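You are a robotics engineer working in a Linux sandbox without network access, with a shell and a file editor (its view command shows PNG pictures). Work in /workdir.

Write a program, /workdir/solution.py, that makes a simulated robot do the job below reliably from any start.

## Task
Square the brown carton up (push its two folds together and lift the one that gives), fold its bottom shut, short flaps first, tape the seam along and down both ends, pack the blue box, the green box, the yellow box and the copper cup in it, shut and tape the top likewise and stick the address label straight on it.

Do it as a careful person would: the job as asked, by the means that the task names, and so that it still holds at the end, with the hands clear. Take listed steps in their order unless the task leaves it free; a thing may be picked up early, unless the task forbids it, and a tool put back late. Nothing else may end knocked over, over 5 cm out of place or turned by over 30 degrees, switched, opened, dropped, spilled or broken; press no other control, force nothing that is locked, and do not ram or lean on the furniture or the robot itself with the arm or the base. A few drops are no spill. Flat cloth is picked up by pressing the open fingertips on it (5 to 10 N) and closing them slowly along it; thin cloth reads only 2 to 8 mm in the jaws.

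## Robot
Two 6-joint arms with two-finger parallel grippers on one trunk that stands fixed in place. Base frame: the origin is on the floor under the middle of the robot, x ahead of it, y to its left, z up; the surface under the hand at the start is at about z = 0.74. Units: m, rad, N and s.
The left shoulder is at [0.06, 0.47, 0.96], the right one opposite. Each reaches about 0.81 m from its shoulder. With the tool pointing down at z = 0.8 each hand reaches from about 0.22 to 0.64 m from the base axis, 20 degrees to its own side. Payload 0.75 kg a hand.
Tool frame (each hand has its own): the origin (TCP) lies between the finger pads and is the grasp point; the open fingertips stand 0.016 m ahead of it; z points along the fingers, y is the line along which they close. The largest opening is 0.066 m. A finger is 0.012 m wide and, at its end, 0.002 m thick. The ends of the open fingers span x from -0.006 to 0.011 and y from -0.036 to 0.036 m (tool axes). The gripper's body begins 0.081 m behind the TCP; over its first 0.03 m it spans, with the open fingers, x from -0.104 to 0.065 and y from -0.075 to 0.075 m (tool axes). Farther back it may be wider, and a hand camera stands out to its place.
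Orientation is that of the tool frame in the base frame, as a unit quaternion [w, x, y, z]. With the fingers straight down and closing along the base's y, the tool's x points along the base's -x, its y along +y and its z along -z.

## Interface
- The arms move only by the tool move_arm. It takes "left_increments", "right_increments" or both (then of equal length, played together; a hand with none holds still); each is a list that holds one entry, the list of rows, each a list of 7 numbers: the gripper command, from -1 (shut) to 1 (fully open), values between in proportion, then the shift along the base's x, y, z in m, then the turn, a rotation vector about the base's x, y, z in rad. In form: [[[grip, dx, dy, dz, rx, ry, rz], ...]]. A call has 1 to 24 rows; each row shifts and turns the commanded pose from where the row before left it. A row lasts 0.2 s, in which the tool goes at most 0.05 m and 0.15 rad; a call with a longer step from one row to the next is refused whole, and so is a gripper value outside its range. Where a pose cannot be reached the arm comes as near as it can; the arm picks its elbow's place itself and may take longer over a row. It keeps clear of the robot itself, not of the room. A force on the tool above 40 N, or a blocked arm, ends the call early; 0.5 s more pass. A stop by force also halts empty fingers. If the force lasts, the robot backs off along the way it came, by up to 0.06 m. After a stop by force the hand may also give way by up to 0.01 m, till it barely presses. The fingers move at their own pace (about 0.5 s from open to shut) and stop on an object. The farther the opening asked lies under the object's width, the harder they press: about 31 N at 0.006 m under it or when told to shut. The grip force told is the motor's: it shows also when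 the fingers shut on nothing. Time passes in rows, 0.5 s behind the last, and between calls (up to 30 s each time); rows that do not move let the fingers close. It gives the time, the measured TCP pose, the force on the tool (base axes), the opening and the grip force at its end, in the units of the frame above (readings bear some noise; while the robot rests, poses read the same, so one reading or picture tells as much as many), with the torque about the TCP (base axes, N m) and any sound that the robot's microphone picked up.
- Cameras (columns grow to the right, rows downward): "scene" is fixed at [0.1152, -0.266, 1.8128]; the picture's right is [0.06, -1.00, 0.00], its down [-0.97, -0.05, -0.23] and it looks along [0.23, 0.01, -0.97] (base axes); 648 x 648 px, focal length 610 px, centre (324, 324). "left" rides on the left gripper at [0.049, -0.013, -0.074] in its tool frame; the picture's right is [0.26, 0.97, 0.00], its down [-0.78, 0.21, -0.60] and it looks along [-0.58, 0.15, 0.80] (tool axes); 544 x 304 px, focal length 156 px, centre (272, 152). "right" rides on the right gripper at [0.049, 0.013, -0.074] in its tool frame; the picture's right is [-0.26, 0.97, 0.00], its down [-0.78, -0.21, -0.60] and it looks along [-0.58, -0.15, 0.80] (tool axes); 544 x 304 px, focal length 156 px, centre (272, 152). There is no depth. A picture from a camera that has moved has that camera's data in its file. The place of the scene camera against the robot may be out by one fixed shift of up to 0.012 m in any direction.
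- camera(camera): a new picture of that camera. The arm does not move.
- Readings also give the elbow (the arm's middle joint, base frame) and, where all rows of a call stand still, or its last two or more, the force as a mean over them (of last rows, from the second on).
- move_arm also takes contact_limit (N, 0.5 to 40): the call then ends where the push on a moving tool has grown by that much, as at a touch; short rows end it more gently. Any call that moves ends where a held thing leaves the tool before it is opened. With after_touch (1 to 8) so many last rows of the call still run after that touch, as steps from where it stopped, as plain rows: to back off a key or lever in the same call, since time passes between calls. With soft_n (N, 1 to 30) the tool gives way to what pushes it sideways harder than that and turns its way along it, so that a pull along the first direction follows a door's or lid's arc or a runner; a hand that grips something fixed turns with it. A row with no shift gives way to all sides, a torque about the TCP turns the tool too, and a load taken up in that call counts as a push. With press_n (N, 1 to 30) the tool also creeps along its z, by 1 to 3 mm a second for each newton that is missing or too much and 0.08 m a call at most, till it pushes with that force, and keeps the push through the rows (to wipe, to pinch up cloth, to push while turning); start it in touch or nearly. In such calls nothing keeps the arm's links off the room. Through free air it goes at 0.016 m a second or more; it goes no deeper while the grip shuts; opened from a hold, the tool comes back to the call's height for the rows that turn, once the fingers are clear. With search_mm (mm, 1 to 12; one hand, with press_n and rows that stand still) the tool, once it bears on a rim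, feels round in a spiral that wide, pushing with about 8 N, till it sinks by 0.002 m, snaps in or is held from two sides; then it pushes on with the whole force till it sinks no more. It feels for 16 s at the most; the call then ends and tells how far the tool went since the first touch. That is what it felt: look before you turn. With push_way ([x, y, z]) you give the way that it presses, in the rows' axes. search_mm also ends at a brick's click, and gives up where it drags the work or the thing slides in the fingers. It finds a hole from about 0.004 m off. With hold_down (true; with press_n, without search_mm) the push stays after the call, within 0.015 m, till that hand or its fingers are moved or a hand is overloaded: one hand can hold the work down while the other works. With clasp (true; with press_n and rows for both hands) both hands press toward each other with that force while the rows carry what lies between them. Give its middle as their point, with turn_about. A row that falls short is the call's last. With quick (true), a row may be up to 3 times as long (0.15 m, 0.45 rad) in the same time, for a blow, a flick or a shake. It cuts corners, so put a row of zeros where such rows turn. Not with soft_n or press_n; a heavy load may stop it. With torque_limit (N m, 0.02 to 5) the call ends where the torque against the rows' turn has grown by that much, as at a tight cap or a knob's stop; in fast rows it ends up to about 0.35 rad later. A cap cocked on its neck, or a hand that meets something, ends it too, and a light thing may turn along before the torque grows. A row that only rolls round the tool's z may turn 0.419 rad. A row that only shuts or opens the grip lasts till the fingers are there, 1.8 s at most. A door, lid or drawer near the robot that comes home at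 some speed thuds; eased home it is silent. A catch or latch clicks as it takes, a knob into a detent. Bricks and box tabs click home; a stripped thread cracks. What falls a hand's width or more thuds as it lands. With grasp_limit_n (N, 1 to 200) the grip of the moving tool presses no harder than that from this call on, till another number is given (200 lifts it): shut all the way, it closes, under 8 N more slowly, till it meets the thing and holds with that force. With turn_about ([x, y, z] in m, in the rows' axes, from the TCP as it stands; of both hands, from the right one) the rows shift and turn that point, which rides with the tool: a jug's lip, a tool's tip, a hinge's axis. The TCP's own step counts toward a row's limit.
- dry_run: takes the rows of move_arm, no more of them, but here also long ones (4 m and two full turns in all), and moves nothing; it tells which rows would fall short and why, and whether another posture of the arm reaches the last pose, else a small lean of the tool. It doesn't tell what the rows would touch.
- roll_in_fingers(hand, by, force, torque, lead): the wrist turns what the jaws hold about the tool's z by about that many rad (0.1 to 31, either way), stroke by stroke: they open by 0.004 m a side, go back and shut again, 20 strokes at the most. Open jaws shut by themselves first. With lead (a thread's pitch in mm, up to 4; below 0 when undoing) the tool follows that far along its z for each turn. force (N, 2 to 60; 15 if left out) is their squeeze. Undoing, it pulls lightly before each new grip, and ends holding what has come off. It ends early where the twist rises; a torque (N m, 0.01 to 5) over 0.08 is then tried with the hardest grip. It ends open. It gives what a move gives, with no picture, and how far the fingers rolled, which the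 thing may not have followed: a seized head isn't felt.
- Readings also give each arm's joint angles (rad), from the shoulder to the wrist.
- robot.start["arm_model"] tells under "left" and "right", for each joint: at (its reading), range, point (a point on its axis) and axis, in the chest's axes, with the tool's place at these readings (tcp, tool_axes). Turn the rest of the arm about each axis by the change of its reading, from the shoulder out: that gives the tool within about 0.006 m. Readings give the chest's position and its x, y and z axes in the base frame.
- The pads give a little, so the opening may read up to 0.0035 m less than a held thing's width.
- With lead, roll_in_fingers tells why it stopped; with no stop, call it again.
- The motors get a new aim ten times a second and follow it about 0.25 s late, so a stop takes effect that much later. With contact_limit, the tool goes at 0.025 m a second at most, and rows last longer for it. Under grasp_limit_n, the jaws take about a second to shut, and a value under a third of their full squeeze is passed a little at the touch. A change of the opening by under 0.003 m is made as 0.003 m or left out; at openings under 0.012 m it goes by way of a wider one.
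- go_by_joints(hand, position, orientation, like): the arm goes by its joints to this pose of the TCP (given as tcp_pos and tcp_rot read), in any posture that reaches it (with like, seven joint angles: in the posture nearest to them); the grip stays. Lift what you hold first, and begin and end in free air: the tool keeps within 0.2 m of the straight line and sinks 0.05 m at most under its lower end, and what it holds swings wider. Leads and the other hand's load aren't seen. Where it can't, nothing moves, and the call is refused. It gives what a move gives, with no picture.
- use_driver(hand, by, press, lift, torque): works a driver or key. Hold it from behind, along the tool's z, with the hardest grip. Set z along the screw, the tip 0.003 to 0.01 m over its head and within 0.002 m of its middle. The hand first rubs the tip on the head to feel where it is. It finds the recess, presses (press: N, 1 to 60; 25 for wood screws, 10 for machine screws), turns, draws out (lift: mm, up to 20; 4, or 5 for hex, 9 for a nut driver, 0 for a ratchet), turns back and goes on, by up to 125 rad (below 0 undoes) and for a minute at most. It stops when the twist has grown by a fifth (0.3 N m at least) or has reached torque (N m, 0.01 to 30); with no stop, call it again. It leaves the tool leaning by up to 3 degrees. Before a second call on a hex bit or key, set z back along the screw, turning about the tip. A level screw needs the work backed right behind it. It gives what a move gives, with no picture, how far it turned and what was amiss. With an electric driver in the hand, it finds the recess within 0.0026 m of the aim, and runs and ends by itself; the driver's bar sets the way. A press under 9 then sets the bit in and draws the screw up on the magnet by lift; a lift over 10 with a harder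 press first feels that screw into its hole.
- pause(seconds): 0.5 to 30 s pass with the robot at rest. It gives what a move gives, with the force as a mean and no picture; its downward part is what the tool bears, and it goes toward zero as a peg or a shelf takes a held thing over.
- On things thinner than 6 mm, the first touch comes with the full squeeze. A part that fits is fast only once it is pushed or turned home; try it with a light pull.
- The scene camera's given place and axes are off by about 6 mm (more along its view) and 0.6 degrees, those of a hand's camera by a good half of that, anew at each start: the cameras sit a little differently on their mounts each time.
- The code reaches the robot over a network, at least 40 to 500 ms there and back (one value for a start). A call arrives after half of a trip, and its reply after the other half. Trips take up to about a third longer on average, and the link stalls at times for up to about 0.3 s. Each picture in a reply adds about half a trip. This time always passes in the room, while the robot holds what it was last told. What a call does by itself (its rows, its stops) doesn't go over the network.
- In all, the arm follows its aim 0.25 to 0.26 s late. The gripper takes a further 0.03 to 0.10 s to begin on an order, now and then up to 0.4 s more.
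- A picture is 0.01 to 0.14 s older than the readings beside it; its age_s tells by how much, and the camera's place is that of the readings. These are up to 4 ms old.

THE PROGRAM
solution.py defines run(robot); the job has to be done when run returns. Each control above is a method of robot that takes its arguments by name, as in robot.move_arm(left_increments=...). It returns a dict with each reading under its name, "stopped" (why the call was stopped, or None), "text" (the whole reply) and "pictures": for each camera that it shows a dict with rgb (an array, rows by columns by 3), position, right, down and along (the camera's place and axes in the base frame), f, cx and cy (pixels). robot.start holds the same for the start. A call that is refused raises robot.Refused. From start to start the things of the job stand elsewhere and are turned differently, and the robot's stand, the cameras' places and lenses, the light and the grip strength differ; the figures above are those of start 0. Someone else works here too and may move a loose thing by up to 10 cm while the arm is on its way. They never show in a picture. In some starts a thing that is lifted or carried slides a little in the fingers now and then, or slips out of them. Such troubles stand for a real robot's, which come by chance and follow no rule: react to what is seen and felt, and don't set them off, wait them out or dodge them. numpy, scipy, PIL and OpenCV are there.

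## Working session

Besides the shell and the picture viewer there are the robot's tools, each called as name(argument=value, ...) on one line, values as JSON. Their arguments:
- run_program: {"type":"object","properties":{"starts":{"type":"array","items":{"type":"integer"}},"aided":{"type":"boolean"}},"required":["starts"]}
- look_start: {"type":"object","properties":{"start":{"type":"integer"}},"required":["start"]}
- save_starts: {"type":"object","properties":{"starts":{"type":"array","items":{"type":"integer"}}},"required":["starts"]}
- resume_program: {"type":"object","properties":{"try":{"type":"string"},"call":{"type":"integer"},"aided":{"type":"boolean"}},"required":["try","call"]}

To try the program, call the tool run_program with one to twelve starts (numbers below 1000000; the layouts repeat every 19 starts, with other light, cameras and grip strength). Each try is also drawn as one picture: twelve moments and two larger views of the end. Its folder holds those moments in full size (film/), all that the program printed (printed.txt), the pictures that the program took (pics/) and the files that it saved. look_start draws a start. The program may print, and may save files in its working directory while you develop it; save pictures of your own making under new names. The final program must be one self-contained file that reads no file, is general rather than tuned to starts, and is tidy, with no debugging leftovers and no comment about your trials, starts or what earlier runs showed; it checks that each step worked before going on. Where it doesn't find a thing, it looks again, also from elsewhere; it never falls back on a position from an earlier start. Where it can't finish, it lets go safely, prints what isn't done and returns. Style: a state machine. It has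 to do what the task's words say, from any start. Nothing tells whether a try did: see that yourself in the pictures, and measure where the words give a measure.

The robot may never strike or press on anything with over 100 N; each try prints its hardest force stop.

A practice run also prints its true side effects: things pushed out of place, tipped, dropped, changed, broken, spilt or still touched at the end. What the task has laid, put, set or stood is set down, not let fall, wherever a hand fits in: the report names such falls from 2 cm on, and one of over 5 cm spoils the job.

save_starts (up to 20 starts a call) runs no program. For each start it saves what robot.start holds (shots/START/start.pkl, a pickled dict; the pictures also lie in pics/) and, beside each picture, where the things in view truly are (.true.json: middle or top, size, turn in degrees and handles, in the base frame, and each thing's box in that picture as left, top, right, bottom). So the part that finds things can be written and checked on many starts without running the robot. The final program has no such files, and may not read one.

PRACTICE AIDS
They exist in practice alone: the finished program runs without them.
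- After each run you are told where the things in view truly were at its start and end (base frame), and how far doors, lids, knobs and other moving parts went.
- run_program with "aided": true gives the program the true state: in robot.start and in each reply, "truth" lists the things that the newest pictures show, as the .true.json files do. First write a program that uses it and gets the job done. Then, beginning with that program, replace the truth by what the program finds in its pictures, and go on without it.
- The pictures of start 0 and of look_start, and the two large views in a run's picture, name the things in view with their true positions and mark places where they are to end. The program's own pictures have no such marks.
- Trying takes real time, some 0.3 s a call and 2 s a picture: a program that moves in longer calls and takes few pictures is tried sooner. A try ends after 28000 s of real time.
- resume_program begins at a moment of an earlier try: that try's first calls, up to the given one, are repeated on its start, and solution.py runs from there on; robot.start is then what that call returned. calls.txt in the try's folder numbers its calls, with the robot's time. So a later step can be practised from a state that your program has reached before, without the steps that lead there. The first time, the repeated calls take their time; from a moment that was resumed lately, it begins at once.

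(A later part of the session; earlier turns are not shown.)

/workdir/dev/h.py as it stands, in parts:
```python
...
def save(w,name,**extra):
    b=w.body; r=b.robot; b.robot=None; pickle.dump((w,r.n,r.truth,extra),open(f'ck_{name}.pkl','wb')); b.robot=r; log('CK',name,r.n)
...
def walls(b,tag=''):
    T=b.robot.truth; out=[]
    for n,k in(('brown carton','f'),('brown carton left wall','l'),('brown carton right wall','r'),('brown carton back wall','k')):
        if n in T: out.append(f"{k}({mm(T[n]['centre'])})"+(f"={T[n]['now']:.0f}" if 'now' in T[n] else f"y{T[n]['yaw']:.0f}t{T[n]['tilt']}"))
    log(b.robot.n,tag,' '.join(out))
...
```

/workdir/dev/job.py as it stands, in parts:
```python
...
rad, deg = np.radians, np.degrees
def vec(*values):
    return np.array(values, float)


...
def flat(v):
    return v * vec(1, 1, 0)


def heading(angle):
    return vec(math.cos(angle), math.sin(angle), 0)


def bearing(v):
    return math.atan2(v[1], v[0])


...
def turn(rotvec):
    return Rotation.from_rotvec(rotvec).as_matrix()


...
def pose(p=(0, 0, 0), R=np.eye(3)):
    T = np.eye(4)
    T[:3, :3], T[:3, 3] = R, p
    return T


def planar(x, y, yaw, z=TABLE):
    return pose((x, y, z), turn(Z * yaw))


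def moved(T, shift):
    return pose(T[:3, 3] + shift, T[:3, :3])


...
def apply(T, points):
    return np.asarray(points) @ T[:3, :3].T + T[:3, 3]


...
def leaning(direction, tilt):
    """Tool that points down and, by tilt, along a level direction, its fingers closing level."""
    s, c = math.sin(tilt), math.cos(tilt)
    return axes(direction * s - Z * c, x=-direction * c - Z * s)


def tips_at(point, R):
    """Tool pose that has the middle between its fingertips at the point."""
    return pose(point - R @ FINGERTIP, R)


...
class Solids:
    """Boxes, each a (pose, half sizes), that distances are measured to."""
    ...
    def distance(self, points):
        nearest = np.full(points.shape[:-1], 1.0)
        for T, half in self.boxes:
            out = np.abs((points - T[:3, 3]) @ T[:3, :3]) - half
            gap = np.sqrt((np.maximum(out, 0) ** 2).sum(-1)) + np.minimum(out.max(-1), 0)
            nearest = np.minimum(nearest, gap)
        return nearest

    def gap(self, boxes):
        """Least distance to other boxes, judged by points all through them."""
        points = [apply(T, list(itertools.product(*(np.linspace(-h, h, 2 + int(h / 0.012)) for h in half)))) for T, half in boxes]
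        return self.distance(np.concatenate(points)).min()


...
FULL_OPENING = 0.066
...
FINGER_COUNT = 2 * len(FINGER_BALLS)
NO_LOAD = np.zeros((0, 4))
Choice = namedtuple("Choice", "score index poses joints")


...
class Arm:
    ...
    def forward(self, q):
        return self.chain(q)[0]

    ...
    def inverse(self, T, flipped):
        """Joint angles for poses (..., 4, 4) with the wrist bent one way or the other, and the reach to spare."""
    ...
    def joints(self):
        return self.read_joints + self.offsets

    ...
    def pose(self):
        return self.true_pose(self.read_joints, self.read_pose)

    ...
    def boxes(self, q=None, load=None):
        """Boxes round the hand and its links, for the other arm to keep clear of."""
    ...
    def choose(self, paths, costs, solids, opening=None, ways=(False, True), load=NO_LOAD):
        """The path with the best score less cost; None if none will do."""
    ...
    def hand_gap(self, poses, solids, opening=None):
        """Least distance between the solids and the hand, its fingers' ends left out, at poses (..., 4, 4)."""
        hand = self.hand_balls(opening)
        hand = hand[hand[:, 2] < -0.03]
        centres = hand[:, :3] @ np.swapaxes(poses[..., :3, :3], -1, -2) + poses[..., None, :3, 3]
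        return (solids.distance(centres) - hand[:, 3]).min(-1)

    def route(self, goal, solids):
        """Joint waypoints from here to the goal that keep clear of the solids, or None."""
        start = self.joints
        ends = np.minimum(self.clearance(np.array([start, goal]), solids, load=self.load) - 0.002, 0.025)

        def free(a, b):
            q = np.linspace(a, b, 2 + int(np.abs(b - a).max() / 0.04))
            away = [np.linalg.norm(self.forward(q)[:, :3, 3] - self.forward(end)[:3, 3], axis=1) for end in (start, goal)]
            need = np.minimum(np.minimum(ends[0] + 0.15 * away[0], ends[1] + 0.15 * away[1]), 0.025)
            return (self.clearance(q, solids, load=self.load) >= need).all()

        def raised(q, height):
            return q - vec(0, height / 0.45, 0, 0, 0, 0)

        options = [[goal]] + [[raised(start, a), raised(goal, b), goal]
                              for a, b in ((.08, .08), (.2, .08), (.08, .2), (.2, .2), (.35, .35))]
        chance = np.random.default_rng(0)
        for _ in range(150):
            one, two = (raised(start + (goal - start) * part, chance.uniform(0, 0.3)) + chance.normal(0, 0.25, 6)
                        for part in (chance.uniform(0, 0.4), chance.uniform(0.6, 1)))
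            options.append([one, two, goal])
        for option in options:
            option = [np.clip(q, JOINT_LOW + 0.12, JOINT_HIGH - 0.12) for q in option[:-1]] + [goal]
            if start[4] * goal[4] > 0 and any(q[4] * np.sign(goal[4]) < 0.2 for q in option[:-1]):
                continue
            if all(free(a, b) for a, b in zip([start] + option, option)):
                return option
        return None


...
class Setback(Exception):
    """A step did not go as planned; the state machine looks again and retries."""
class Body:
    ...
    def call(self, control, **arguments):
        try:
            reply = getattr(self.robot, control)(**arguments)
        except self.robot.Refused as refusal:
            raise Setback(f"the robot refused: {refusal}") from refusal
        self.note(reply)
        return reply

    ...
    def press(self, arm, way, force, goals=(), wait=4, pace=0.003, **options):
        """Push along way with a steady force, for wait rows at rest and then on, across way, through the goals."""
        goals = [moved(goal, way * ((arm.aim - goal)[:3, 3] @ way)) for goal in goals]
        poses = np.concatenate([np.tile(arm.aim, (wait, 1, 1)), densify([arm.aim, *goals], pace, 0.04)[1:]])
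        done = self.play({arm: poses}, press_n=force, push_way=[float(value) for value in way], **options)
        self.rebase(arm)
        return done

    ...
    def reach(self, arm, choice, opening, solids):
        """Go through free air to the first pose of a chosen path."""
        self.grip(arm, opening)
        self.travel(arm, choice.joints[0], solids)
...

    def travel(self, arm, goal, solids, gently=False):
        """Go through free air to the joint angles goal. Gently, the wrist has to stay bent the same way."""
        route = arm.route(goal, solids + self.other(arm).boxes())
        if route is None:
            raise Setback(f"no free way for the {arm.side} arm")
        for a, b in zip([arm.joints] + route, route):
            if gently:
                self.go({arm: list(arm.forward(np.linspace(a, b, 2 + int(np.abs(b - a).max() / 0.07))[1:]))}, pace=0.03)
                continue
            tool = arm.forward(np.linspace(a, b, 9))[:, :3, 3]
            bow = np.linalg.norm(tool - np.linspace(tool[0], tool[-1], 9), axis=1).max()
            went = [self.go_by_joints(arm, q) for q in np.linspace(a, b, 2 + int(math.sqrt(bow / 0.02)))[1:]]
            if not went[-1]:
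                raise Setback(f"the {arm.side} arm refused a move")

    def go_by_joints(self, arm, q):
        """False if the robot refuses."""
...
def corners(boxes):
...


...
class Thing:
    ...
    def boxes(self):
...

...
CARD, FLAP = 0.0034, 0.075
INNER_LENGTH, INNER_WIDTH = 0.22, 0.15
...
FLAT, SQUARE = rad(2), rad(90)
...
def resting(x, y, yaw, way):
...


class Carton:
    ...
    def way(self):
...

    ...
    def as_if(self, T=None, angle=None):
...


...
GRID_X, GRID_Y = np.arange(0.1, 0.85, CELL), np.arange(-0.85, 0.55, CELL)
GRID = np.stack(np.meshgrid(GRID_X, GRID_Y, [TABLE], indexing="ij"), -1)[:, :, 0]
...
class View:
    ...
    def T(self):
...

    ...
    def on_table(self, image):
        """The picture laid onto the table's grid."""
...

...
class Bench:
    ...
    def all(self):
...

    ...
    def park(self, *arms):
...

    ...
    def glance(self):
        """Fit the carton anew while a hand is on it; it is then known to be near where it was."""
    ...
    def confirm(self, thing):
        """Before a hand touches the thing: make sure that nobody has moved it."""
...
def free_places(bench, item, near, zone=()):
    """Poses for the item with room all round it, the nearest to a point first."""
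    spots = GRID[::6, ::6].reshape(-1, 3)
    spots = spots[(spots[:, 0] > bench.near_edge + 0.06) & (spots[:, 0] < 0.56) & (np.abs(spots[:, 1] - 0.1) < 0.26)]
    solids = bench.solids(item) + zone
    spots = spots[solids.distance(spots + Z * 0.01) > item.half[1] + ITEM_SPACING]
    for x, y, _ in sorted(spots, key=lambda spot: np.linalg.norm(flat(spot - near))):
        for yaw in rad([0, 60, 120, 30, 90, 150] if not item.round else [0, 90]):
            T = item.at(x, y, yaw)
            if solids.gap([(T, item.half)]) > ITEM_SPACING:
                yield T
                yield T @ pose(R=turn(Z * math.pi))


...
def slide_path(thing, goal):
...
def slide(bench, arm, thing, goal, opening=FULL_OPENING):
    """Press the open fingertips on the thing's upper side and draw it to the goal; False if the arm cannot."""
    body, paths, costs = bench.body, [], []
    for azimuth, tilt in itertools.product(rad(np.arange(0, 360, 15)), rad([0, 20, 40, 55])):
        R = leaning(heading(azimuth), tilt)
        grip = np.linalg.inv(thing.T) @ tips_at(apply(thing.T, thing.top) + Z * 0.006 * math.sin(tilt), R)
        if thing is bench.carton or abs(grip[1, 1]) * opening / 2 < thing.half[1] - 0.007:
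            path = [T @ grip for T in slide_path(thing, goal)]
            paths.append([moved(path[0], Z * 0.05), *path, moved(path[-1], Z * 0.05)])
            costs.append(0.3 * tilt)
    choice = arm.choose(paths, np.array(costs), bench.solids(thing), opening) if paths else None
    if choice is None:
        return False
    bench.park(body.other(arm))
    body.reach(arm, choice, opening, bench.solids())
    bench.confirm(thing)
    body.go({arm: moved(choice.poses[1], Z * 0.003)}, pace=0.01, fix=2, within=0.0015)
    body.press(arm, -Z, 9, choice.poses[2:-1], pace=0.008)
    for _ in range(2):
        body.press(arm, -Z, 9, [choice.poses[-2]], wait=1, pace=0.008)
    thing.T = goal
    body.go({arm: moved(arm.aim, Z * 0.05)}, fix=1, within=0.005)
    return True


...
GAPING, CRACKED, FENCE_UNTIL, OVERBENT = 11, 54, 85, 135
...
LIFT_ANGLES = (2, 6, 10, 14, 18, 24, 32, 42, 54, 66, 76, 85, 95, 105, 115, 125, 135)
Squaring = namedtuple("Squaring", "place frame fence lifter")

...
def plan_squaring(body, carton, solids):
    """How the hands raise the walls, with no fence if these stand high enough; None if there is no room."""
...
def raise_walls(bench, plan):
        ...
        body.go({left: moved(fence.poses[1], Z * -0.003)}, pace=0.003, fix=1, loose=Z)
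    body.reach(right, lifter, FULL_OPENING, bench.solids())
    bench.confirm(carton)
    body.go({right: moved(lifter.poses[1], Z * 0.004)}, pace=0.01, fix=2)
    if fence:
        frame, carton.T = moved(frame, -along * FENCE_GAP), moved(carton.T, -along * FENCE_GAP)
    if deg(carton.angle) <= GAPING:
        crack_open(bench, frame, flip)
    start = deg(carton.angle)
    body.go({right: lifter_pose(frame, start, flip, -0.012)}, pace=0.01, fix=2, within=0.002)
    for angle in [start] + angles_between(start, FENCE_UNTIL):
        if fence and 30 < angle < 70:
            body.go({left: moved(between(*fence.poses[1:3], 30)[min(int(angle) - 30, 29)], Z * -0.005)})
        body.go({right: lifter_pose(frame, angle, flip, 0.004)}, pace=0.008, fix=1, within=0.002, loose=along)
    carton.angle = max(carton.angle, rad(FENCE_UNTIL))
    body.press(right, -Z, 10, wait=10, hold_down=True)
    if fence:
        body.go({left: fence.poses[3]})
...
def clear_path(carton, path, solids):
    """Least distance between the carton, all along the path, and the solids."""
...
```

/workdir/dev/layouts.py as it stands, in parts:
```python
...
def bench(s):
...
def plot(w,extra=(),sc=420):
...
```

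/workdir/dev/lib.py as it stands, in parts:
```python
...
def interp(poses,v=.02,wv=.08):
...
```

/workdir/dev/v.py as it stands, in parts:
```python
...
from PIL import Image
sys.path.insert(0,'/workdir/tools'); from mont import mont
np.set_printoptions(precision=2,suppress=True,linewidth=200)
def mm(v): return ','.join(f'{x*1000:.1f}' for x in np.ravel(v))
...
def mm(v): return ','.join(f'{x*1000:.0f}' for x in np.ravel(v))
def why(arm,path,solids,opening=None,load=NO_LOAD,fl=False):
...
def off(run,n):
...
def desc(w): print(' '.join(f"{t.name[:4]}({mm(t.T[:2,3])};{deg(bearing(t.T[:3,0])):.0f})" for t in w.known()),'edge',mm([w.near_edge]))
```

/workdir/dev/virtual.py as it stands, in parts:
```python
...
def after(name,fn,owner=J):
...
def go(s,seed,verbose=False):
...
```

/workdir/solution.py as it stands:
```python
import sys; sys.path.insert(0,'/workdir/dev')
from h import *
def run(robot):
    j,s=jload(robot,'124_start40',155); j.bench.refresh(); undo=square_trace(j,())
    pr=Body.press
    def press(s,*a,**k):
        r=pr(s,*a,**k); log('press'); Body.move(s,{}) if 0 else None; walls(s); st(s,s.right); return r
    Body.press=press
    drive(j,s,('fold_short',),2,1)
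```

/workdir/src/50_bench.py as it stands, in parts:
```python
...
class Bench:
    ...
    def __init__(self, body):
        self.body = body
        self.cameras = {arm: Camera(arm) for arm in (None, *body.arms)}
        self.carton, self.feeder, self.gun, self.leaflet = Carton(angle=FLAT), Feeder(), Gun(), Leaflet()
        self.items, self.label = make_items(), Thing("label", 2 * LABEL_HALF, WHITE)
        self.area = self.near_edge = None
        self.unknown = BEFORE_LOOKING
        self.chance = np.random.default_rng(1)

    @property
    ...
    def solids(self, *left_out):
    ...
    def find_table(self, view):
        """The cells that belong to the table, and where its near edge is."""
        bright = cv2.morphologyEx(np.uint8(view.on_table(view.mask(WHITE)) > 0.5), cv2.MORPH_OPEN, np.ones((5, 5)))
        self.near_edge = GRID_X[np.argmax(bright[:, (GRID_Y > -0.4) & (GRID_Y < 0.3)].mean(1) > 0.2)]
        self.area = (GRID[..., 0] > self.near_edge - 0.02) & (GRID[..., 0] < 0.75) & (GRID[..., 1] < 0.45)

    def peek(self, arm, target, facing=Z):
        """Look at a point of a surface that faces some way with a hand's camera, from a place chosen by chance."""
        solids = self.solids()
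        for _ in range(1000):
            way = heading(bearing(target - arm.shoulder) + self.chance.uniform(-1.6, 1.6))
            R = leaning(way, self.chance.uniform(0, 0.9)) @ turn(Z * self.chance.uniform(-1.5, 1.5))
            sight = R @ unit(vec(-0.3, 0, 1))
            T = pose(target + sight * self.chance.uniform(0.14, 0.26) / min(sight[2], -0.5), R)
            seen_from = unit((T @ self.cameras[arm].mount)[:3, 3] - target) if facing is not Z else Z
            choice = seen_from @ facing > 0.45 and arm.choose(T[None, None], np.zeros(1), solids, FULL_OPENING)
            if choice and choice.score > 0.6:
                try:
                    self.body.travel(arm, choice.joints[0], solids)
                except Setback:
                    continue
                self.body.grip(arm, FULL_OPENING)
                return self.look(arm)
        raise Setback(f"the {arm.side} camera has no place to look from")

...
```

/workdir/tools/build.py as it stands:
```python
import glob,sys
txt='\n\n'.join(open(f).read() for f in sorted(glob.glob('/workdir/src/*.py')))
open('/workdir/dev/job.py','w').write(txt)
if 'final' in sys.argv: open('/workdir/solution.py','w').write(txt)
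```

```bash
cd /workdir && cat > /tmp/e.py <<'EOF'
import sys; sys.path.insert(0,'/workdir/tools'); from sub import *
sub('30','''            if gently:
                self.go({arm: list(arm.forward(np.linspace(a, b, 2 + int(np.abs(b - a).max() / 0.07))[1:]))}, pace=0.03)
                continue
            tool = arm.forward(np.linspace(a, b, 9))[:, :3, 3]
            bow = np.linalg.norm(tool - np.linspace(tool[0], tool[-1], 9), axis=1).max()
            went = [self.go_by_joints(arm, q) for q in np.linspace(a, b, 2 + int(math.sqrt(bow / 0.02)))[1:]]
            if not went[-1]:
                raise Setback(f"the {arm.side} arm refused a move")
''','''            if not gently:
                tool = arm.forward(np.linspace(a, b, 9))[:, :3, 3]
                bow = np.linalg.norm(tool - np.linspace(tool[0], tool[-1], 9), axis=1).max()
                went = [self.go_by_joints(arm, q) for q in np.linspace(a, b, 2 + int(math.sqrt(bow / 0.02)))[1:]]
                if went[-1]:
                    continue
                a = arm.joints
            if a[4] * b[4] < 0:
                raise Setback(f"the {arm.side} arm cannot bend its wrist over")
            self.go({arm: list(arm.forward(np.linspace(a, b, 2 + int(np.abs(b - a).max() / 0.07))[1:]))}, pace=0.03)
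''')
sub('20','''        chance = np.random.default_rng(0)
''','','chance.uniform(0, 0.3)) + chance.normal','CHANCE.uniform(0, 0.3)) + CHANCE.normal','(chance.uniform(0, 0.4), chance.uniform(0.6, 1))','(CHANCE.uniform(0, 0.4), CHANCE.uniform(0.6, 1))',
'NO_LOAD = np.zeros((0, 4))\n','NO_LOAD = np.zeros((0, 4))\nCHANCE = np.random.default_rng(1)\n')
import re
p='/workdir/src/50_bench.py'; s=open(p).read(); s=s.replace('        self.chance = np.random.default_rng(1)\n','').replace('self.chance.','CHANCE.'); open(p,'w').write(s)
sub('50','self.area = self.near_edge = None','self.area = self.near_edge = self.spots = None',
'''        """The cells that belong to the table, and where its near edge is."""''','''        """Where the table's near edge is, the cells to search, and the spots in view on which an item stands safely."""''',
'''(GRID[..., 0] < 0.75) & (GRID[..., 1] < 0.45)
''','''(GRID[..., 0] < 0.75) & (GRID[..., 1] < 0.45)
        seen = view.on_table(np.ones_like(view.rgb[..., 0])) > 0.5
        rows = (GRID_X > self.near_edge) & (GRID_X < 0.7)
        left_edge = GRID_Y[(GRID_Y > 0.1) & (bright[rows].sum(0) <= 0.2 * seen[rows].sum(0))].min(initial=GRID_Y[-1])
        x, y = GRID[..., 0], GRID[..., 1]
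        safe = seen & (x > self.near_edge + 0.06) & (x < 0.56) & (y > -0.16) & (y < min(left_edge - 0.05, 0.36))
        self.spots = GRID[::6, ::6][safe[::6, ::6]]
''')
sub('55','''    spots = GRID[::6, ::6].reshape(-1, 3)
    spots = spots[(spots[:, 0] > bench.near_edge + 0.06) & (spots[:, 0] < 0.56) & (np.abs(spots[:, 1] - 0.1) < 0.26)]
''','','spots = spots[solids.distance(spots + Z * 0.01) >','spots = bench.spots[solids.distance(bench.spots + Z * 0.01) >',
'''    thing.T = goal
    body.go({arm: moved(arm.aim, Z * 0.05)}, fix=1, within=0.005)''','''    thing.T = goal
    body.go({arm: moved(arm.aim, Z * (choice.poses[-1] - arm.aim)[2, 3])}, fix=1, within=0.005)''')
EOF
python3 /tmp/e.py; python3 tools/build.py; sed -n 33,80p dev/virtual.py; cat > /tmp/t.py <<'EOF'
from v import *
j=off('124_start45',101); w=j.bench; b=j.body; desc(w); C=w.carton
S=w.solids(C,*w.items)
print('offsets',deg(b.left.offsets),deg(b.right.offsets))
for x in np.arange(.30,.46,.02):
  row=''
  for y in np.arange(-.26,-.12,.01):
    best=' .'
    for yaw in range(-110,-69,5):
        c=C.as_if(resting(x,y,rad(yaw),ON_FRONT))
        g=S.gap(c.as_if(angle=rad(OVERBENT)).boxes())
        if g<.011: continue
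        if best==' .': best=' g'
        if plan_squaring(b,c,S): best=' #'; break
    row+=best
  print('%.2f'%x,row)
EOF
tools/py /tmp/t.py
```

```text
J.watch_gun=wg
after('raise_walls',lambda *a:(setattr(W.carton,'angle',rad(92)),drift(8,(0,3))))
for n,d in dict(slide=(3,(0,2)),pinch_and_lead=(3,(0,2)),clasp_and_lead=(8,(0,3)),fold_short_flaps=(3,(0,1))).items(): after(n,lambda *a,d=d:drift(*d))
after('up_the_wall',lambda s:drift(8,(6,3)),Strip)
acts=[]
for n,k in dict(slide='s',raise_walls='W',pinch_and_lead='p',clasp_and_lead='C',fold_short_flaps='S',fold_long_flaps='L',lay_gun='T',lay_label='A').items(): after(n,lambda *a,k=k:acts.append(k))
after('take',lambda b,a,i,*r:acts.append(f'({a.side[0]}{i.name[0]})'))
def go(s,seed,verbose=False):
    global W,state,rng,SEED; SEED=seed; rng=np.random.default_rng(seed*100+s); notes.clear(); acts.clear()
    W=pickle.load(open('/workdir/dev/layouts.pkl','rb'))[s]; j=Job.__new__(Job); j.body,j.bench=W.body,W; j.strips=j.steps_done=0; W.body.n=0
    for a in W.body.arms: a.offsets=rng.normal(0,1,6)*JOINT_SPREAD*.7*(seed>0); at(a,HOME); a.read_base=a.base; a.read_pose=a.reading(HOME); W.body.rebase(a)
    state='square'; t=time.time(); sb=[]
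    for k in range(70):
        if state=='done' or len(sb)>1: break
        c=W.carton; pickle.dump(j,open(f'/tmp/vj_{s}_{k}.pkl','wb'))
        if verbose: print(k,state,mm(c.T[:2,3]),'%.0f'%deg(bearing(c.T[:3,0])),c.way[0],''.join(acts[-3:]),'%.0fs'%(time.time()-t),flush=True)
        try: state=getattr(j,state)()
        except Setback as e: sb.append(f'{k} {state}: {e} @{traceback.extract_tb(e.__traceback__)[-1].name}'); state=j.recover(state); break
        except Exception as e: sb.append(f'{k} {state}: {traceback.format_exc()[-300:]}'); break
    print(s,state=='done' and 'OK' or 'FAIL',''.join(acts),'%.0fs'%(time.time()-t),*sb,*[f'[{a}:{b} {v*1000:.0f}]' for (a,b),(v,_) in notes.items()],flush=True)
def at(arm,q): arm.read_joints=q-arm.offsets; arm.read_pose=arm.told=arm.reading(arm.read_joints); arm.aim=arm.pose; arm.lead=np.zeros(6)
if __name__=='__main__':
    a=[x for x in sys.argv[1:] if x!='-v']
    for s in a[1:]: go(int(s),int(a[0]),'-v' in sys.argv)
cart(378,-191;-99) labe(437,36;-147) tape(443,-557;-18) gree(528,224;71) yell(279,110;70) blue(619,-51;86) copp(337,191;20) leaf(680,-270;-6) edge 232
offsets [-0.61 -0.07  0.02  2.79 -1.27  0.56] [-0.78 -0.09 -0.14  1.19  1.72  1.81]
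0.30  . . . . . . . . . . . . . . .
0.32  g # # . . . . . . . . . . . .
0.34  g g g g . . . . . . . . . . .
0.36  g g g . . . . . . . . . . . .
0.38  g g . . . . . . . . . . . . .
0.40  g g . . . . . . . . . . . . .
0.42  g g . . . . . . . . . . . . .
0.44  g g . . . . . . . . . . . . .
0.46  g g . . . . . . . . . . . . .
```

```bash
cd /workdir && cat > src/58_squaring.py <<'EOF'
# ---------------------------------------------------------------- squaring

# Angles of the walls: they gape enough for a finger; the fold has been cracked; the fence must go; they stay square after.
GAPING, CRACKED, FENCE_UNTIL, OVERBENT = 11, 54, 85, 135
LIFT_ANGLES = (2, 6, 10, 14, 18, 24, 32, 42, 54, 66, 76, 85, 95, 105, 115, 125, 135)
FENCE_GAP = 0.005
# While the walls rise the hands take the carton to the right by the shift, so that it has room to lean over to the left.
Squaring = namedtuple("Squaring", "place frame shift fence lifter")


def table_frame(carton):
    """For the carton on its front wall: the frame on the table under the left fold, with x towards the right fold."""
    return planar(*apply(carton.T, X * -INNER_LENGTH / 2)[:2], bearing(carton.T[:3, 0]))


def angles_between(low, high):
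    return [angle for angle in LIFT_ANGLES if low < angle <= high]


def shifted(T, shift, angle):
    return moved(T, shift * np.interp(angle, (42, FENCE_UNTIL), (0, 1)))


def lifter_pose(frame, angle, flip, overdrive=0.0, astride=True):
    """The open right hand at the right fold, at an angle (degrees) of the walls. It is either astride the fold,
    with one finger beside the wall and the other just over the top, or has a fingertip in the crease."""
    tilt, below = (22, 0.015) if astride else (30, 0.0005)
    R = leaning(-X, rad(tilt)) @ turn(Z * flip * math.pi / 2)
    fold = vec(INNER_LENGTH + INNER_WIDTH * math.cos(rad(angle)), 0, CARD + INNER_WIDTH * math.sin(rad(angle)))
    outwards = np.interp(angle, (2, 90), (0, CARD)) - below * math.tan(rad(min(tilt, 90 - angle)))
    tip = fold + vec(outwards - overdrive, 0, -below)
    return frame @ tips_at(tip + R[:, 1] * np.sign(R[2, 1]) * FULL_OPENING / 2, R)


def plan_fence(arm, carton, frame, shift, solids):
    """How the shut left hand stands on the table as a stop for the left fold: first with the edge of its fingertips
    as high as the crease, so that a push opens the fold, then leaning back out of the wall's way."""
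    paths, costs = [], []
    risen = Solids(carton.as_if(angle=rad(FENCE_UNTIL)).boxes())
    for skew, tilt in itertools.product(rad([0, -15, 15, -30, 30, -45, 45]), rad([45, 52, 58])):
        first, last = (frame @ tips_at(X * -FENCE_GAP + Z * 0.01 * math.sin(lean) - R @ X * -0.0055, R)
                       for lean in (tilt if deg(carton.angle) > GAPING else rad(20), tilt) for R in [leaning(heading(skew), lean)])
        if arm.hand_gap(last, risen, 0) > 0.008:
            paths.append([moved(first, Z * 0.05), first, last, moved(last, shift),
                          moved(last, shift + Z * 0.06 - last[:3, 2] * 0.015 - frame[:3, 0] * 0.05)])
            costs.append(0.4 * abs(skew) + 0.3 * tilt)
    return arm.choose(paths, np.array(costs), solids, 0)


def plan_lifter(arm, carton, frame, shift, solids):
    start, paths = deg(carton.angle), []
    for flip in (1, -1):
        behind = lifter_pose(frame, start, flip, -0.012, start > GAPING)
        paths.append([moved(behind, Z * 0.06), behind]
                     + [shifted(lifter_pose(frame, angle, flip), shift, angle) for angle in angles_between(max(start, GAPING), OVERBENT)])
    return arm.choose(paths, 0, solids, FULL_OPENING)


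def plan_squaring(body, carton, solids):
    """How the hands raise the walls, with no fence if these stand high enough; None if there is no room."""
    needs_fence = carton.angle < rad(62)
    shifts = (flat(carton.T[:3, 0]) * far for far in ((0, 0.02, 0.04, 0.06) if carton.angle < rad(42) else [0]))
    shift = next((shift for shift in shifts
                  if solids.gap(carton.as_if(moved(carton.T, shift), rad(OVERBENT)).boxes()) > 0.012 + FENCE_GAP), None)
    for aside in () if shift is None else (0, -0.035):
        frame = table_frame(carton) @ pose(Y * aside)
        lifter = plan_lifter(body.right, carton, frame, shift, solids)
        fence = plan_fence(body.left, carton, frame, shift, solids) if lifter and needs_fence else None
        if lifter and lifter.score > 0.45 and (not needs_fence or fence and fence.score > 0.2 - 3 * abs(aside)):
            return Squaring(carton.T, frame, shift, fence, lifter)
    return None


def squaring_place(bench, solids):
    """The plan for the nearest pose of the carton in which it can be squared; None if there is none."""
    body, carton = bench.body, bench.carton
    places = [resting(x, y, yaw, ON_FRONT) for x, y, yaw in itertools.product(
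        np.arange(max(0.32, bench.near_edge + 0.09), 0.5, 0.02), np.arange(-0.26, 0.02, 0.01), rad(np.arange(-110, -69, 5)))]
    here = corners(carton.boxes())
    places.sort(key=lambda T: np.abs(apply(T @ np.linalg.inv(carton.T), here) - here).mean())
    plans = [(plan_squaring(body, carton.as_if(T, FLAT), solids) for T in places[::step]) for step in (3, 1)]
    return plan_squaring(body, carton, solids) or next((
        plan for margin, some in zip((0.012, 0.004), plans) for plan in filter(None, some)
        if all(plan_squaring(body, carton.as_if(moved(plan.place, Y * off), FLAT), solids) for off in (margin, -margin))
        and clear_path(carton, slide_path(carton, plan.place), solids) > margin / 3), None)


def squaring_room(bench, plan):
    """The boxes that the carton, on its way and when it rises, and the left arm take up."""
    carton = bench.carton
    return ([box for T in slide_path(carton, plan.place) for box in carton.as_if(T).boxes()]
            + carton.as_if(moved(plan.place, plan.shift), rad(OVERBENT)).boxes()
            + [box for q in (plan.fence.joints[1:4] if plan.fence else []) for box in bench.body.left.boxes(q)])


def crack_open(bench, frame, flip, fence):
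    """Push the folds together with a fingertip in the crease, lift it and let it sink back; the tube then gapes.
    Any higher, the crease would close on the fingertip."""
    body, arm, start, along = bench.body, bench.body.right, deg(bench.carton.angle), frame[:3, 0]
    for overdrive in (-0.012, -0.005, 0.002):
        body.go({arm: lifter_pose(frame, start, flip, overdrive, False)}, pace=0.003, fix=2, within=0.0007, loose=along)
    for angle in [start] + angles_between(start, CRACKED):
        overdrive = np.interp(angle, (2, 16, 24, 42), (0.01, 0.014, 0.012, 0.004))
        body.go({arm: lifter_pose(frame, angle, flip, overdrive, False)}, pace=0.008, fix=1, within=0.002, loose=along)
    body.go({body.left: moved(fence.poses[2], Z * -0.005)}, spin=0.06)
    for angle, overdrive in (42, 0), (30, -0.003), (20, -0.008), (18, -0.025):
        body.go({arm: lifter_pose(frame, angle, flip, overdrive, False)}, pace=0.01, fix=1, within=0.003)
    bench.carton.angle = rad(16)
    bench.glance()
    if deg(bench.carton.angle) < GAPING:
        raise Setback("the folds do not give")


def raise_walls(bench, plan):
    """Push the folds together, lift the right one and bend the walls past square for a while."""
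    body, carton = bench.body, bench.carton
    left, right = body.arms
    _, frame, shift, fence, lifter = plan
    along, flip = frame[:3, 0], (1, -1)[lifter.index]
    if fence:
        body.reach(left, fence, 0, bench.solids())
        body.go({left: moved(fence.poses[1], Z * 0.004)}, pace=0.01, fix=2)
        body.go({left: moved(fence.poses[1], Z * -0.003)}, pace=0.003, fix=1, loose=Z)
    body.reach(right, lifter, FULL_OPENING, bench.solids())
    bench.confirm(carton)
    body.go({right: moved(lifter.poses[1], Z * 0.004)}, pace=0.01, fix=2)
    if fence:
        frame, carton.T = moved(frame, -along * FENCE_GAP), moved(carton.T, -along * FENCE_GAP)
    if deg(carton.angle) <= GAPING:
        crack_open(bench, frame, flip, fence)
    start, stop = deg(carton.angle), left.aim
    body.go({right: lifter_pose(frame, start, flip, -0.012)}, pace=0.01, fix=2, within=0.002)
    for angle in [start] + angles_between(start, FENCE_UNTIL):
        goals = {right: lifter_pose(frame, angle, flip, np.interp(angle, (24, 54), (0.01, 0.004)))}
        if shift.any():
            goals = {right: shifted(goals[right], shift, angle), left: shifted(stop, shift, angle)}
        body.go(goals, pace=0.008, fix=1, within=0.002, loose=along, steady=left)
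    frame, carton.T, carton.angle = moved(frame, shift), moved(carton.T, shift), max(carton.angle, rad(FENCE_UNTIL))
    body.press(right, -Z, 10, wait=10, hold_down=True)
    if fence:
        body.go({left: fence.poses[4]})
        bench.park(left)
    arc = angles_between(deg(carton.angle), OVERBENT)
    body.press(right, -Z, 10, [lifter_pose(frame, angle, flip, 0.004) for angle in arc], wait=1, pace=0.004, hold_down=True)
    body.call("pause", seconds=20)
    for angle in arc[-2::-1] + [FENCE_UNTIL]:
        body.go({right: lifter_pose(frame, angle, flip, -0.004)}, pace=0.012, fix=1, within=0.003)
    body.go({right: [moved(right.aim, along * 0.02 + Z * height) for height in (0.006, 0.065)]}, fix=1, within=0.005)
EOF
cat > /tmp/e.py <<'EOF'
import sys; sys.path.insert(0,'/workdir/tools'); from sub import *
sub('58','''    start, stop = deg(carton.angle), left.aim
''','''    start = deg(carton.angle)
''','''        goals = {right: lifter_pose(frame, angle, flip, np.interp(angle, (24, 54), (0.01, 0.004)))}
        if shift.any():
            goals = {right: shifted(goals[right], shift, angle), left: shifted(stop, shift, angle)}
        body.go(goals, pace=0.008, fix=1, within=0.002, loose=along, steady=left)
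''','''        if angle > SHIFT_FROM and shift.any():
            body.go({left: shifted(moved(fence.poses[2], Z * 0.001), shift, angle)}, pace=0.006, fix=1, within=0.002)
        body.go({right: shifted(lifter_pose(frame, angle, flip, np.interp(angle, (24, 54), (0.01, 0.004))), shift, angle)},
                pace=0.008, fix=1, within=0.002, loose=along)
''','(42, FENCE_UNTIL)','(SHIFT_FROM, FENCE_UNTIL)','carton.angle < rad(42)','carton.angle < rad(SHIFT_FROM)',
'''Squaring = namedtuple''','''SHIFT_FROM = 42
Squaring = namedtuple''')
EOF
python3 /tmp/e.py; python3 tools/build.py; tools/py /tmp/t.py; grep -n "layouts.pkl" -r dev tools | cut -c1-120
```

```text
cart(378,-191;-99) labe(437,36;-147) tape(443,-557;-18) gree(528,224;71) yell(279,110;70) blue(619,-51;86) copp(337,191;20) leaf(680,-270;-6) edge 232
offsets [-0.61 -0.07  0.02  2.79 -1.27  0.56] [-0.78 -0.09 -0.14  1.19  1.72  1.81]
0.30  . . . . . . . . . . . . . . .
0.32  g g g . . . . . . . . . . . .
0.34  g g g g . . . . . . . . . . .
0.36  g g g . . . . . . . . . . . .
0.38  g g . . . . . . . . . . . . .
0.40  g g . . . . . . . . . . . . .
0.42  g g . . . . . . . . . . . . .
0.44  g g . . . . . . . . . . . . .
0.46  g g . . . . . . . . . . . . .
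dev/layouts.py:43:    W=[bench(s) for s in range(19)]; pickle.dump(W,open('/workdir/dev/layouts.pkl','wb'))
dev/virtual.py:42:    W=pickle.load(open('/workdir/dev/layouts.pkl','rb'))[s]; j=Job.__new__(Job); j.body,j.bench=W.body
```

```bash
cd /workdir && cat > /tmp/e.py <<'EOF'
import sys; sys.path.insert(0,'/workdir/tools'); from sub import *
sub('58','''        if angle > SHIFT_FROM and shift.any():
            body.go({left: shifted(moved(fence.poses[2], Z * 0.001), shift, angle)}, pace=0.006, fix=1, within=0.002)
        body.go({right: shifted(lifter_pose(frame, angle, flip, np.interp(angle, (24, 54), (0.01, 0.004))), shift, angle)},
                pace=0.008, fix=1, within=0.002, loose=along)
''','''        lifted = shifted(lifter_pose(frame, angle, flip, np.interp(angle, (24, 54), (0.01, 0.004))), shift, angle)
        if angle > SHIFT_FROM and shift.any():
            body.go({right: lifted, left: shifted(fence.poses[2], shift, angle)}, pace=0.008)
            body.go({left: left.aim}, fix=1, within=0.002, loose=Z)
        body.go({right: lifted}, pace=0.008, fix=1, within=0.002, loose=along)
''')
EOF
python3 /tmp/e.py; python3 tools/build.py; cat > /tmp/t.py <<'EOF'
from v import *
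j=off('124_start45',101); w=j.bench; b=j.body; C=w.carton
S=w.solids(C,*w.items)
for x in np.arange(.32,.46,.02):
  row=''
  for y in np.arange(-.26,-.12,.01):
    n=0
    for yaw in range(-110,-69,5):
        c=C.as_if(resting(x,y,rad(yaw),ON_FRONT))
        if S.gap(c.boxes())>.004 and plan_squaring(b,c,S): n+=1
    row+=' %d'%n
  print('%.2f'%x,row)
p=squaring_place(w,S); print(mm(p.place[:2,3]),deg(bearing(p.place[:3,0])),mm(p.shift),p.fence.score,p.fence.index)
EOF
tools/py /tmp/t.py; sed -n 1,45p dev/layouts.py
```

```text
0.32  0 0 0 0 0 0 0 0 0 0 0 0 0 0 0
0.34  0 0 0 0 0 0 0 0 0 0 0 0 0 0 0
0.36  0 0 0 0 0 0 0 0 0 0 0 0 0 0 0
0.38  0 0 0 0 0 0 0 0 0 0 0 0 0 0 0
0.40  0 0 0 0 0 0 0 0 0 0 0 0 0 0 0
0.42  0 0 0 0 0 0 0 0 0 0 0 0 0 0 0
0.44  0 0 0 0 0 0 0 0 0 0 0 0 0 0 0
0.46  0 0 0 0 0 0 0 0 0 0 0 0 0 0 0
from v import *
import json,glob
EDGE={1:.23,2:.235,7:.225,14:.24,16:.28}
def truth_of(s):
    Tt={}
    for f in glob.glob(f'/workdir/shots/{s}/pics/*.true.json'):
        j=json.load(open(f))
        for t in (j if isinstance(j,list) else j['things']): Tt[t['name']]=t
    for f in glob.glob('/workdir/runs/*/ck_s.pkl')+glob.glob('/workdir/runs/079*/data.pkl'):
        if int(f.split('start')[1].split('/')[0])%19==s:
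            d=pickle.load(open(f,'rb')); Tt.update(d['truth'] if isinstance(d,dict) else d[2])
    return Tt
class Fake:
    def __init__(s,start): s.start=start
def bench(s):
    Tt=truth_of(s); b=Body(Fake(pickle.load(open(f'/workdir/shots/{s}/start.pkl','rb')))); w=Bench(b); w.unknown=[]; w.near_edge=EDGE.get(s,.2)
    w.area=(GRID[...,0]>w.near_edge-.02)&(GRID[...,0]<.75)&(GRID[...,1]<.45)
    for a in b.arms: a.read_joints=HOME.copy(); a.read_pose=a.reading(HOME); b.rebase(a)
    if 'brown carton' not in Tt:
        f=Tt.get('brown carton left top flap') or Tt['brown carton back top flap']; yaw=bearing(-vec(*f['axis'])) if f['axis'][1]>0 else bearing(vec(*f['axis']))
        Tt['brown carton']=dict(centre=list(vec(*Tt['brown carton left wall']['centre'])+heading(yaw)*.035),yaw=deg(yaw))
    miss=[n for n in('red tape gun','label feeder','leaflet') if n not in Tt]
    for n in miss: Tt[n]=dict(centre=[.45,-.9 if 'gun' in n else .9,0],yaw=0)
    w.carton,w.items,w.feeder,w.gun=true_things(Tt); t=Tt['leaflet']; LT=planar(*t['centre'][:2],rad(t['yaw']+90))@pose(X*-.0965)
    b.note(b.robot.start); V=[View(w.cameras[a],b.robot.start['pictures'][w.cameras[a].name],[ROBOT_PLATE]+[x for o in b.arms if o is not a for x in o.boxes()]) for a in(None,*b.arms)]
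    w.find_table(V[0]); ok=w.search(w.leaflet,V[0]); msg=f"{s} edge {w.near_edge:.3f} leaflet {ok and mm(w.leaflet.T[:2,3])} true {mm(LT[:2,3])}"
    if 'leaflet' not in miss: w.leaflet.T=LT
    for n,t in(('red tape gun',w.gun),('label feeder',w.feeder)):
        if n in miss: t.T=None; r=[v.search(t,t.guesses(.4,-.5 if 'gun' in n else .2),w.area,[]) for v in V[:1]]; msg+=f' {n} {r[0]:.2f} {mm(t.T[:2,3])}'
    if s in(8,10,15,17,18): w.gun.T=w.gun.at(*{8:(.43,-.48),10:(.43,-.47),15:(.41,-.47),17:(.46,-.51),18:(.5,-.5)}[s],0)
    w.leaflet.T=planar(*w.leaflet.T[:2,3],0)
    print(msg[:0],end=''); b.robot=None
    for a in b.arms: a.read_joints=HOME.copy(); a.read_pose=a.reading(HOME); b.rebase(a)
    return w
def plot(w,extra=(),sc=420):
    im=np.full((int(.7*sc),int(1.25*sc),3),235,np.uint8); px=lambda P:np.int32(np.stack([(.48-P[:,1])*sc,(.82-P[:,0])*sc],1))
    cv2.line(im,*map(tuple,px(np.array([[w.near_edge,1],[w.near_edge,-1]]))),(0,0,0))
    for t,c in [(t,{'g':(0,160,0),'y':(220,200,0),'b':(0,60,220),'co':(200,90,30),'ca':(170,130,80),'t':(220,0,0)}.get(t.name[0] if t.name[0]!='c' else t.name[:2],(70,70,70))) for t in w.known()]:
        for B in t.boxes(): cv2.fillConvexPoly(im,cv2.convexHull(px(corners([B]))),c)
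    for B,c in extra: cv2.polylines(im,[cv2.convexHull(px(corners([B])))],True,c)
    return im
if __name__=='__main__':
    W=[bench(s) for s in range(19)]; pickle.dump(W,open('/workdir/dev/layouts.pkl','wb'))
    Image.fromarray(mont([plot(w,sc=310) for w in W],4)).save('/workdir/view/a.png')Traceback (most recent call last):
  File "/tmp/t.py", line 13, in <module>
    p=squaring_place(w,S); print(mm(p.place[:2,3]),deg(bearing(p.place[:3,0])),mm(p.shift),p.fence.score,p.fence.index)
                                    ^^^^^^^
AttributeError: 'NoneType' object has no attribute 'place'
```

```bash
cd /workdir && cat > /tmp/t.py <<'EOF'
from v import *
j=off('124_start45',101); w=j.bench; b=j.body; C=w.carton
S=w.solids(C,*w.items)
for x,y,yaw in((.32,-.245,-90),(.32,-.245,-80),(.32,-.22,-80),(.32,-.22,-90),(.34,-.2,-90),(.32,-.2,-75)):
    c=C.as_if(resting(x,y,rad(yaw),ON_FRONT)); u=flat(c.T[:3,0]); row=[f'{x} {y} {yaw} gaps',mm([S.gap(c.as_if(moved(c.T,u*f),rad(OVERBENT)).boxes()) for f in(0,.02,.04,.06)])]
    for aside in(0,-.035):
        F=table_frame(c)@pose(Y*aside)
        for f in(0,.02,.04):
            l=plan_lifter(b.right,c,F,u*f,S); e=plan_fence(b.left,c,F,u*f,S); row.append(f"| {l and round(l.score,2)} {e and round(e.score,2)}")
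    print(*row)
EOF
tools/py /tmp/t.py
```

```text
0.32 -0.245 -90 gaps 11,21,21,21 | None None | None None | None None | None -0.01 | None -0.01 | None -0.01
0.32 -0.245 -80 gaps -10,-7,-3,-2 | None -0.02 | None -0.02 | None -0.02 | None 0.13 | None 0.13 | None 0.13
0.32 -0.22 -80 gaps -10,-7,-3,-2 | None 0.28 | None 0.28 | None 0.28 | None 0.19 | None 0.19 | None 0.08
0.32 -0.22 -90 gaps 1,7,20,21 | None None | None None | None None | None 0.3 | None 0.3 | None 0.3
0.34 -0.2 -90 gaps -14,1,7,20 | None None | None None | None None | None None | None None | None None
0.32 -0.2 -75 gaps -20,-17,-14,-8 | 0.81 -0.15 | 0.81 -0.15 | 0.81 -0.15 | 0.35 0.19 | 0.35 0.19 | 0.35 0.19
```

```bash
cd /workdir && cat > /tmp/t.py <<'EOF'
from v import *
from layouts import plot
j=off('124_start45',101); w=j.bench; b=j.body; C=w.carton
S=w.solids(C,*w.items); ims=[]
for x,y,yaw,aside in((.32,-.22,-90,-.035),(.34,-.2,-90,0),(.378,-.191,-99,0)):
    c=C.as_if(resting(x,y,rad(yaw),ON_FRONT)); F=table_frame(c)@pose(Y*aside)
    for flip in(1,-1):
        behind=lifter_pose(F,2.5,flip,-.012,False); print(x,y,flip); why(b.right,[behind]+[lifter_pose(F,a,flip) for a in (14,18,24,54,85,135)],S,FULL_OPENING) if x==.32 else None
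    w.carton=c; ims.append(plot(w,[(B,(255,0,255)) for B in b.right.boxes(b.right.inverse(behind,False)[0])[:6]]+[(B,(0,0,255)) for B in c.as_if(angle=rad(135)).boxes()],sc=340))
Image.fromarray(np.hstack(ims)).save('/workdir/view/a.png')
EOF
tools/py /tmp/t.py | grep -v q4
```

```text
0.32 -0.22 1
 spare 359,374,374,372,357,334,305 
 gap -9,16,23,38,80,101,96
 q5 43,37,39,41,51,51,36
 q6 -61,-45,-42,-38,-17,2,15
0.32 -0.22 -1
 spare 364,380,379,378,363,339,309 
 gap -8,5,5,11,64,94,94
 q5 43,37,38,41,51,50,35
 q6 119,134,137,142,163,182,196
0.34 -0.2 1
0.34 -0.2 -1
0.378 -0.191 1
0.378 -0.191 -1
```

View /workdir/view/a.png

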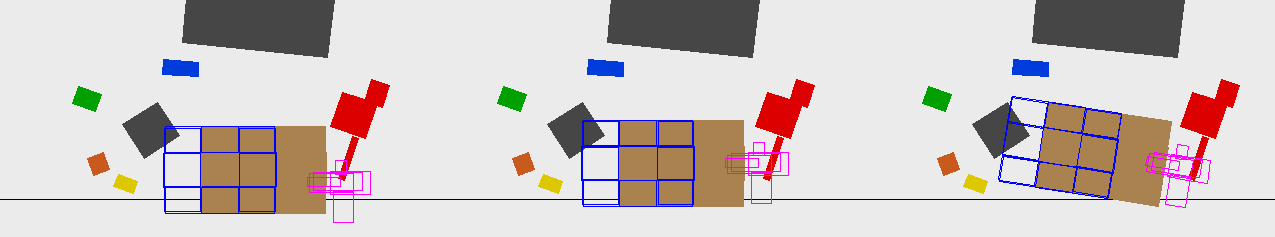

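```bash
cd /workdir && sed -i 's/if astride else (30, 0.0005)/if astride else (15, 0.0005)/; s/behind = lifter_pose(frame, start, flip, -0.012, start > GAPING)/behind = lifter_pose(frame, start, flip, -0.01, start > GAPING)/; s/for overdrive in (-0.012, -0.005, 0.002):/for overdrive in (-0.013, -0.006, 0.002):/; s/(0, 0.02, 0.04, 0.06) if/(0, 0.02, 0.04, 0.06, 0.08) if/' src/58_squaring.py; python3 tools/build.py; cat > /tmp/t.py <<'EOF'
from v import *
j=off('124_start45',101); w=j.bench; b=j.body; C=w.carton
S=w.solids(C,*w.items)
for x in np.arange(.32,.42,.02):
  row=''
  for y in np.arange(-.26,-.12,.01):
    n=0
    for yaw in range(-110,-69,5):
        c=C.as_if(resting(x,y,rad(yaw),ON_FRONT))
        if S.gap(c.boxes())>.004 and plan_squaring(b,c,S): n+=1
    row+=' %d'%n
  print('%.2f'%x,row)
p=squaring_place(w,S); print(mm(p.place[:2,3]),deg(bearing(p.place[:3,0])),mm(p.shift),p.fence.score,p.fence.index)
EOF
tools/py /tmp/t.py
```

```text
0.32  0 0 0 0 0 0 0 0 0 0 0 0 0 0 0
0.34  0 0 0 0 0 1 0 0 0 0 0 0 0 0 0
0.36  0 0 0 0 0 0 0 0 0 0 0 0 0 0 0
0.38  0 0 0 1 0 0 0 0 0 0 0 0 0 0 0
0.40  0 0 0 0 0 0 0 0 0 0 0 0 0 0 0Traceback (most recent call last):
  File "/tmp/t.py", line 13, in <module>
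    p=squaring_place(w,S); print(mm(p.place[:2,3]),deg(bearing(p.place[:3,0])),mm(p.shift),p.fence.score,p.fence.index)
                                    ^^^^^^^
AttributeError: 'NoneType' object has no attribute 'place'
```

```bash
cd /workdir && cat > /tmp/t.py <<'EOF'
from v import *
j=off('124_start45',101); w=j.bench; b=j.body; C=w.carton
S=w.solids(C,*w.items); f=lambda c:'--' if c is None else '%2d'%min(9,max(-9,c.score*10))
for yaw in(-100,-90,-82):
 print(yaw)
 for x in (.33,.35,.38):
  row=''
  for y in np.arange(-.25,-.16,.015):
    c=C.as_if(resting(x,y,rad(yaw),ON_FRONT)); u=flat(c.T[:3,0])
    sh=next((k for k in(0,2,4,6,8) if S.gap(c.as_if(moved(c.T,u*k/100),rad(OVERBENT)).boxes())>.017),9)
    row+=f" |{'s' if S.gap(c.boxes())>.004 else 'X'}{sh} "
    for aside in(0,-.035):
        F=table_frame(c)@pose(Y*aside); row+=f(plan_lifter(b.right,c,F,u*sh/100,S))+f(plan_fence(b.left,c,F,u*sh/100,S))+' '
  print('%.2f'%x,row)
EOF
tools/py /tmp/t.py; sed -n '/^class Feeder/,/^class Leaflet/p' src/40_things.py
```

```text
-100
0.33  |s9 ----  9--  |s9 ----  8--  |s9 ----  7--  |s9  5--  7--  |s9  8--  6--  |s9  7--  5-- 
0.35  |s0 ----  3--  |s2 ----  5--  |s2 ----  7--  |s4  7--  7--  |s6  9--  7--  |s8  9--  6-- 
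0.38  |X0 ---- ----  |X2 ---- ----  |X4  4--  4--  |s6  9--  8--  |s6  9--  9--  |s8  9--  9-- 
-90
0.33  |X2 ---- -- 1  |X2 ---- -- 0  |s4  2-- -- 2  |s6  6--  6--  |s8  9--  9--  |s8  9--  9-- 
0.35  |X2 ---- ----  |X2 ---- -- 2  |s4  5-- ----  |s6  9--  5--  |s8  9--  9--  |s8  9--  9-- 
0.38  |X2 ---- ----  |X2  3-- ----  |s4  7--  4--  |s6  9--  8--  |s8  9--  9--  |s8  9--  9-- 
-82
0.33  |X9 ---- ----  |s9  2-- ----  |s9  6-- ----  |s9  9--  6--  |s9  9--  9--  |s9  9--  9-- 
0.35  |X2 ---- -- 0  |s4  5 0 -- 0  |s6  9--  4 0  |s6  9--  8 0  |s8  9--  9--  |s9  9--  9-- 
0.38  |X2 ---- ----  |s4 ----  2 0  |s6 ----  7--  |s6 ----  9--  |s8 ----  9--  |s9  6--  9-- 
class Feeder(Thing):
    """The label feeder; the label lies on top and stands out over its edge along x."""

    yaws, least_match = range(100, 260, 8), 0.5

    def __init__(self):
        super().__init__("label feeder", (0.118, 0.12, 0.075), DARK)

    @property
    def label(self):
        return self.T @ pose((0.026, 0, self.half[2]))

    def parts(self):
        return [part(self.T @ pose((-0.004, 0, 0)), (0.054, 0.0595, self.half[2]), DARK), part(self.label, LABEL_HALF, WHITE)]


HANDLE, ROLL, ROLLER = vec(-0.0885, -0.0163, 0), vec(0.037, 0.0085, 0), vec(0.1415, -0.0505, 0)
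HANDLE_HALF, ROLL_HALF, ROLLER_HALF = vec(0.0645, 0.01, 0.0145), vec(0.054, 0.054, 0.024), vec(0.012, 0.012, 0.026)


class Gun(Thing):
    """The tape gun; x points from its handle to its nose and z along the roll's axis."""

    yaws, least_match = range(-90, 90, 5), 0.6

    def __init__(self):
        super().__init__("tape gun", (0.307, 0.125, 0.058))
        self.home = self.hold = None

    def boxes(self):
        return placed(self.T, [(pose(HANDLE), HANDLE_HALF), (pose(ROLL), ROLL_HALF + Z * 0.005),
                               (pose((0.12, -0.035, 0)), vec(0.034, 0.028, 0.029))])

    def parts(self):
        return [part(self.T @ pose(HANDLE), HANDLE_HALF, RED), part(self.T @ pose(ROLL), ROLL_HALF, ORANGE, DRUM)]


class Leaflet(Thing):
```

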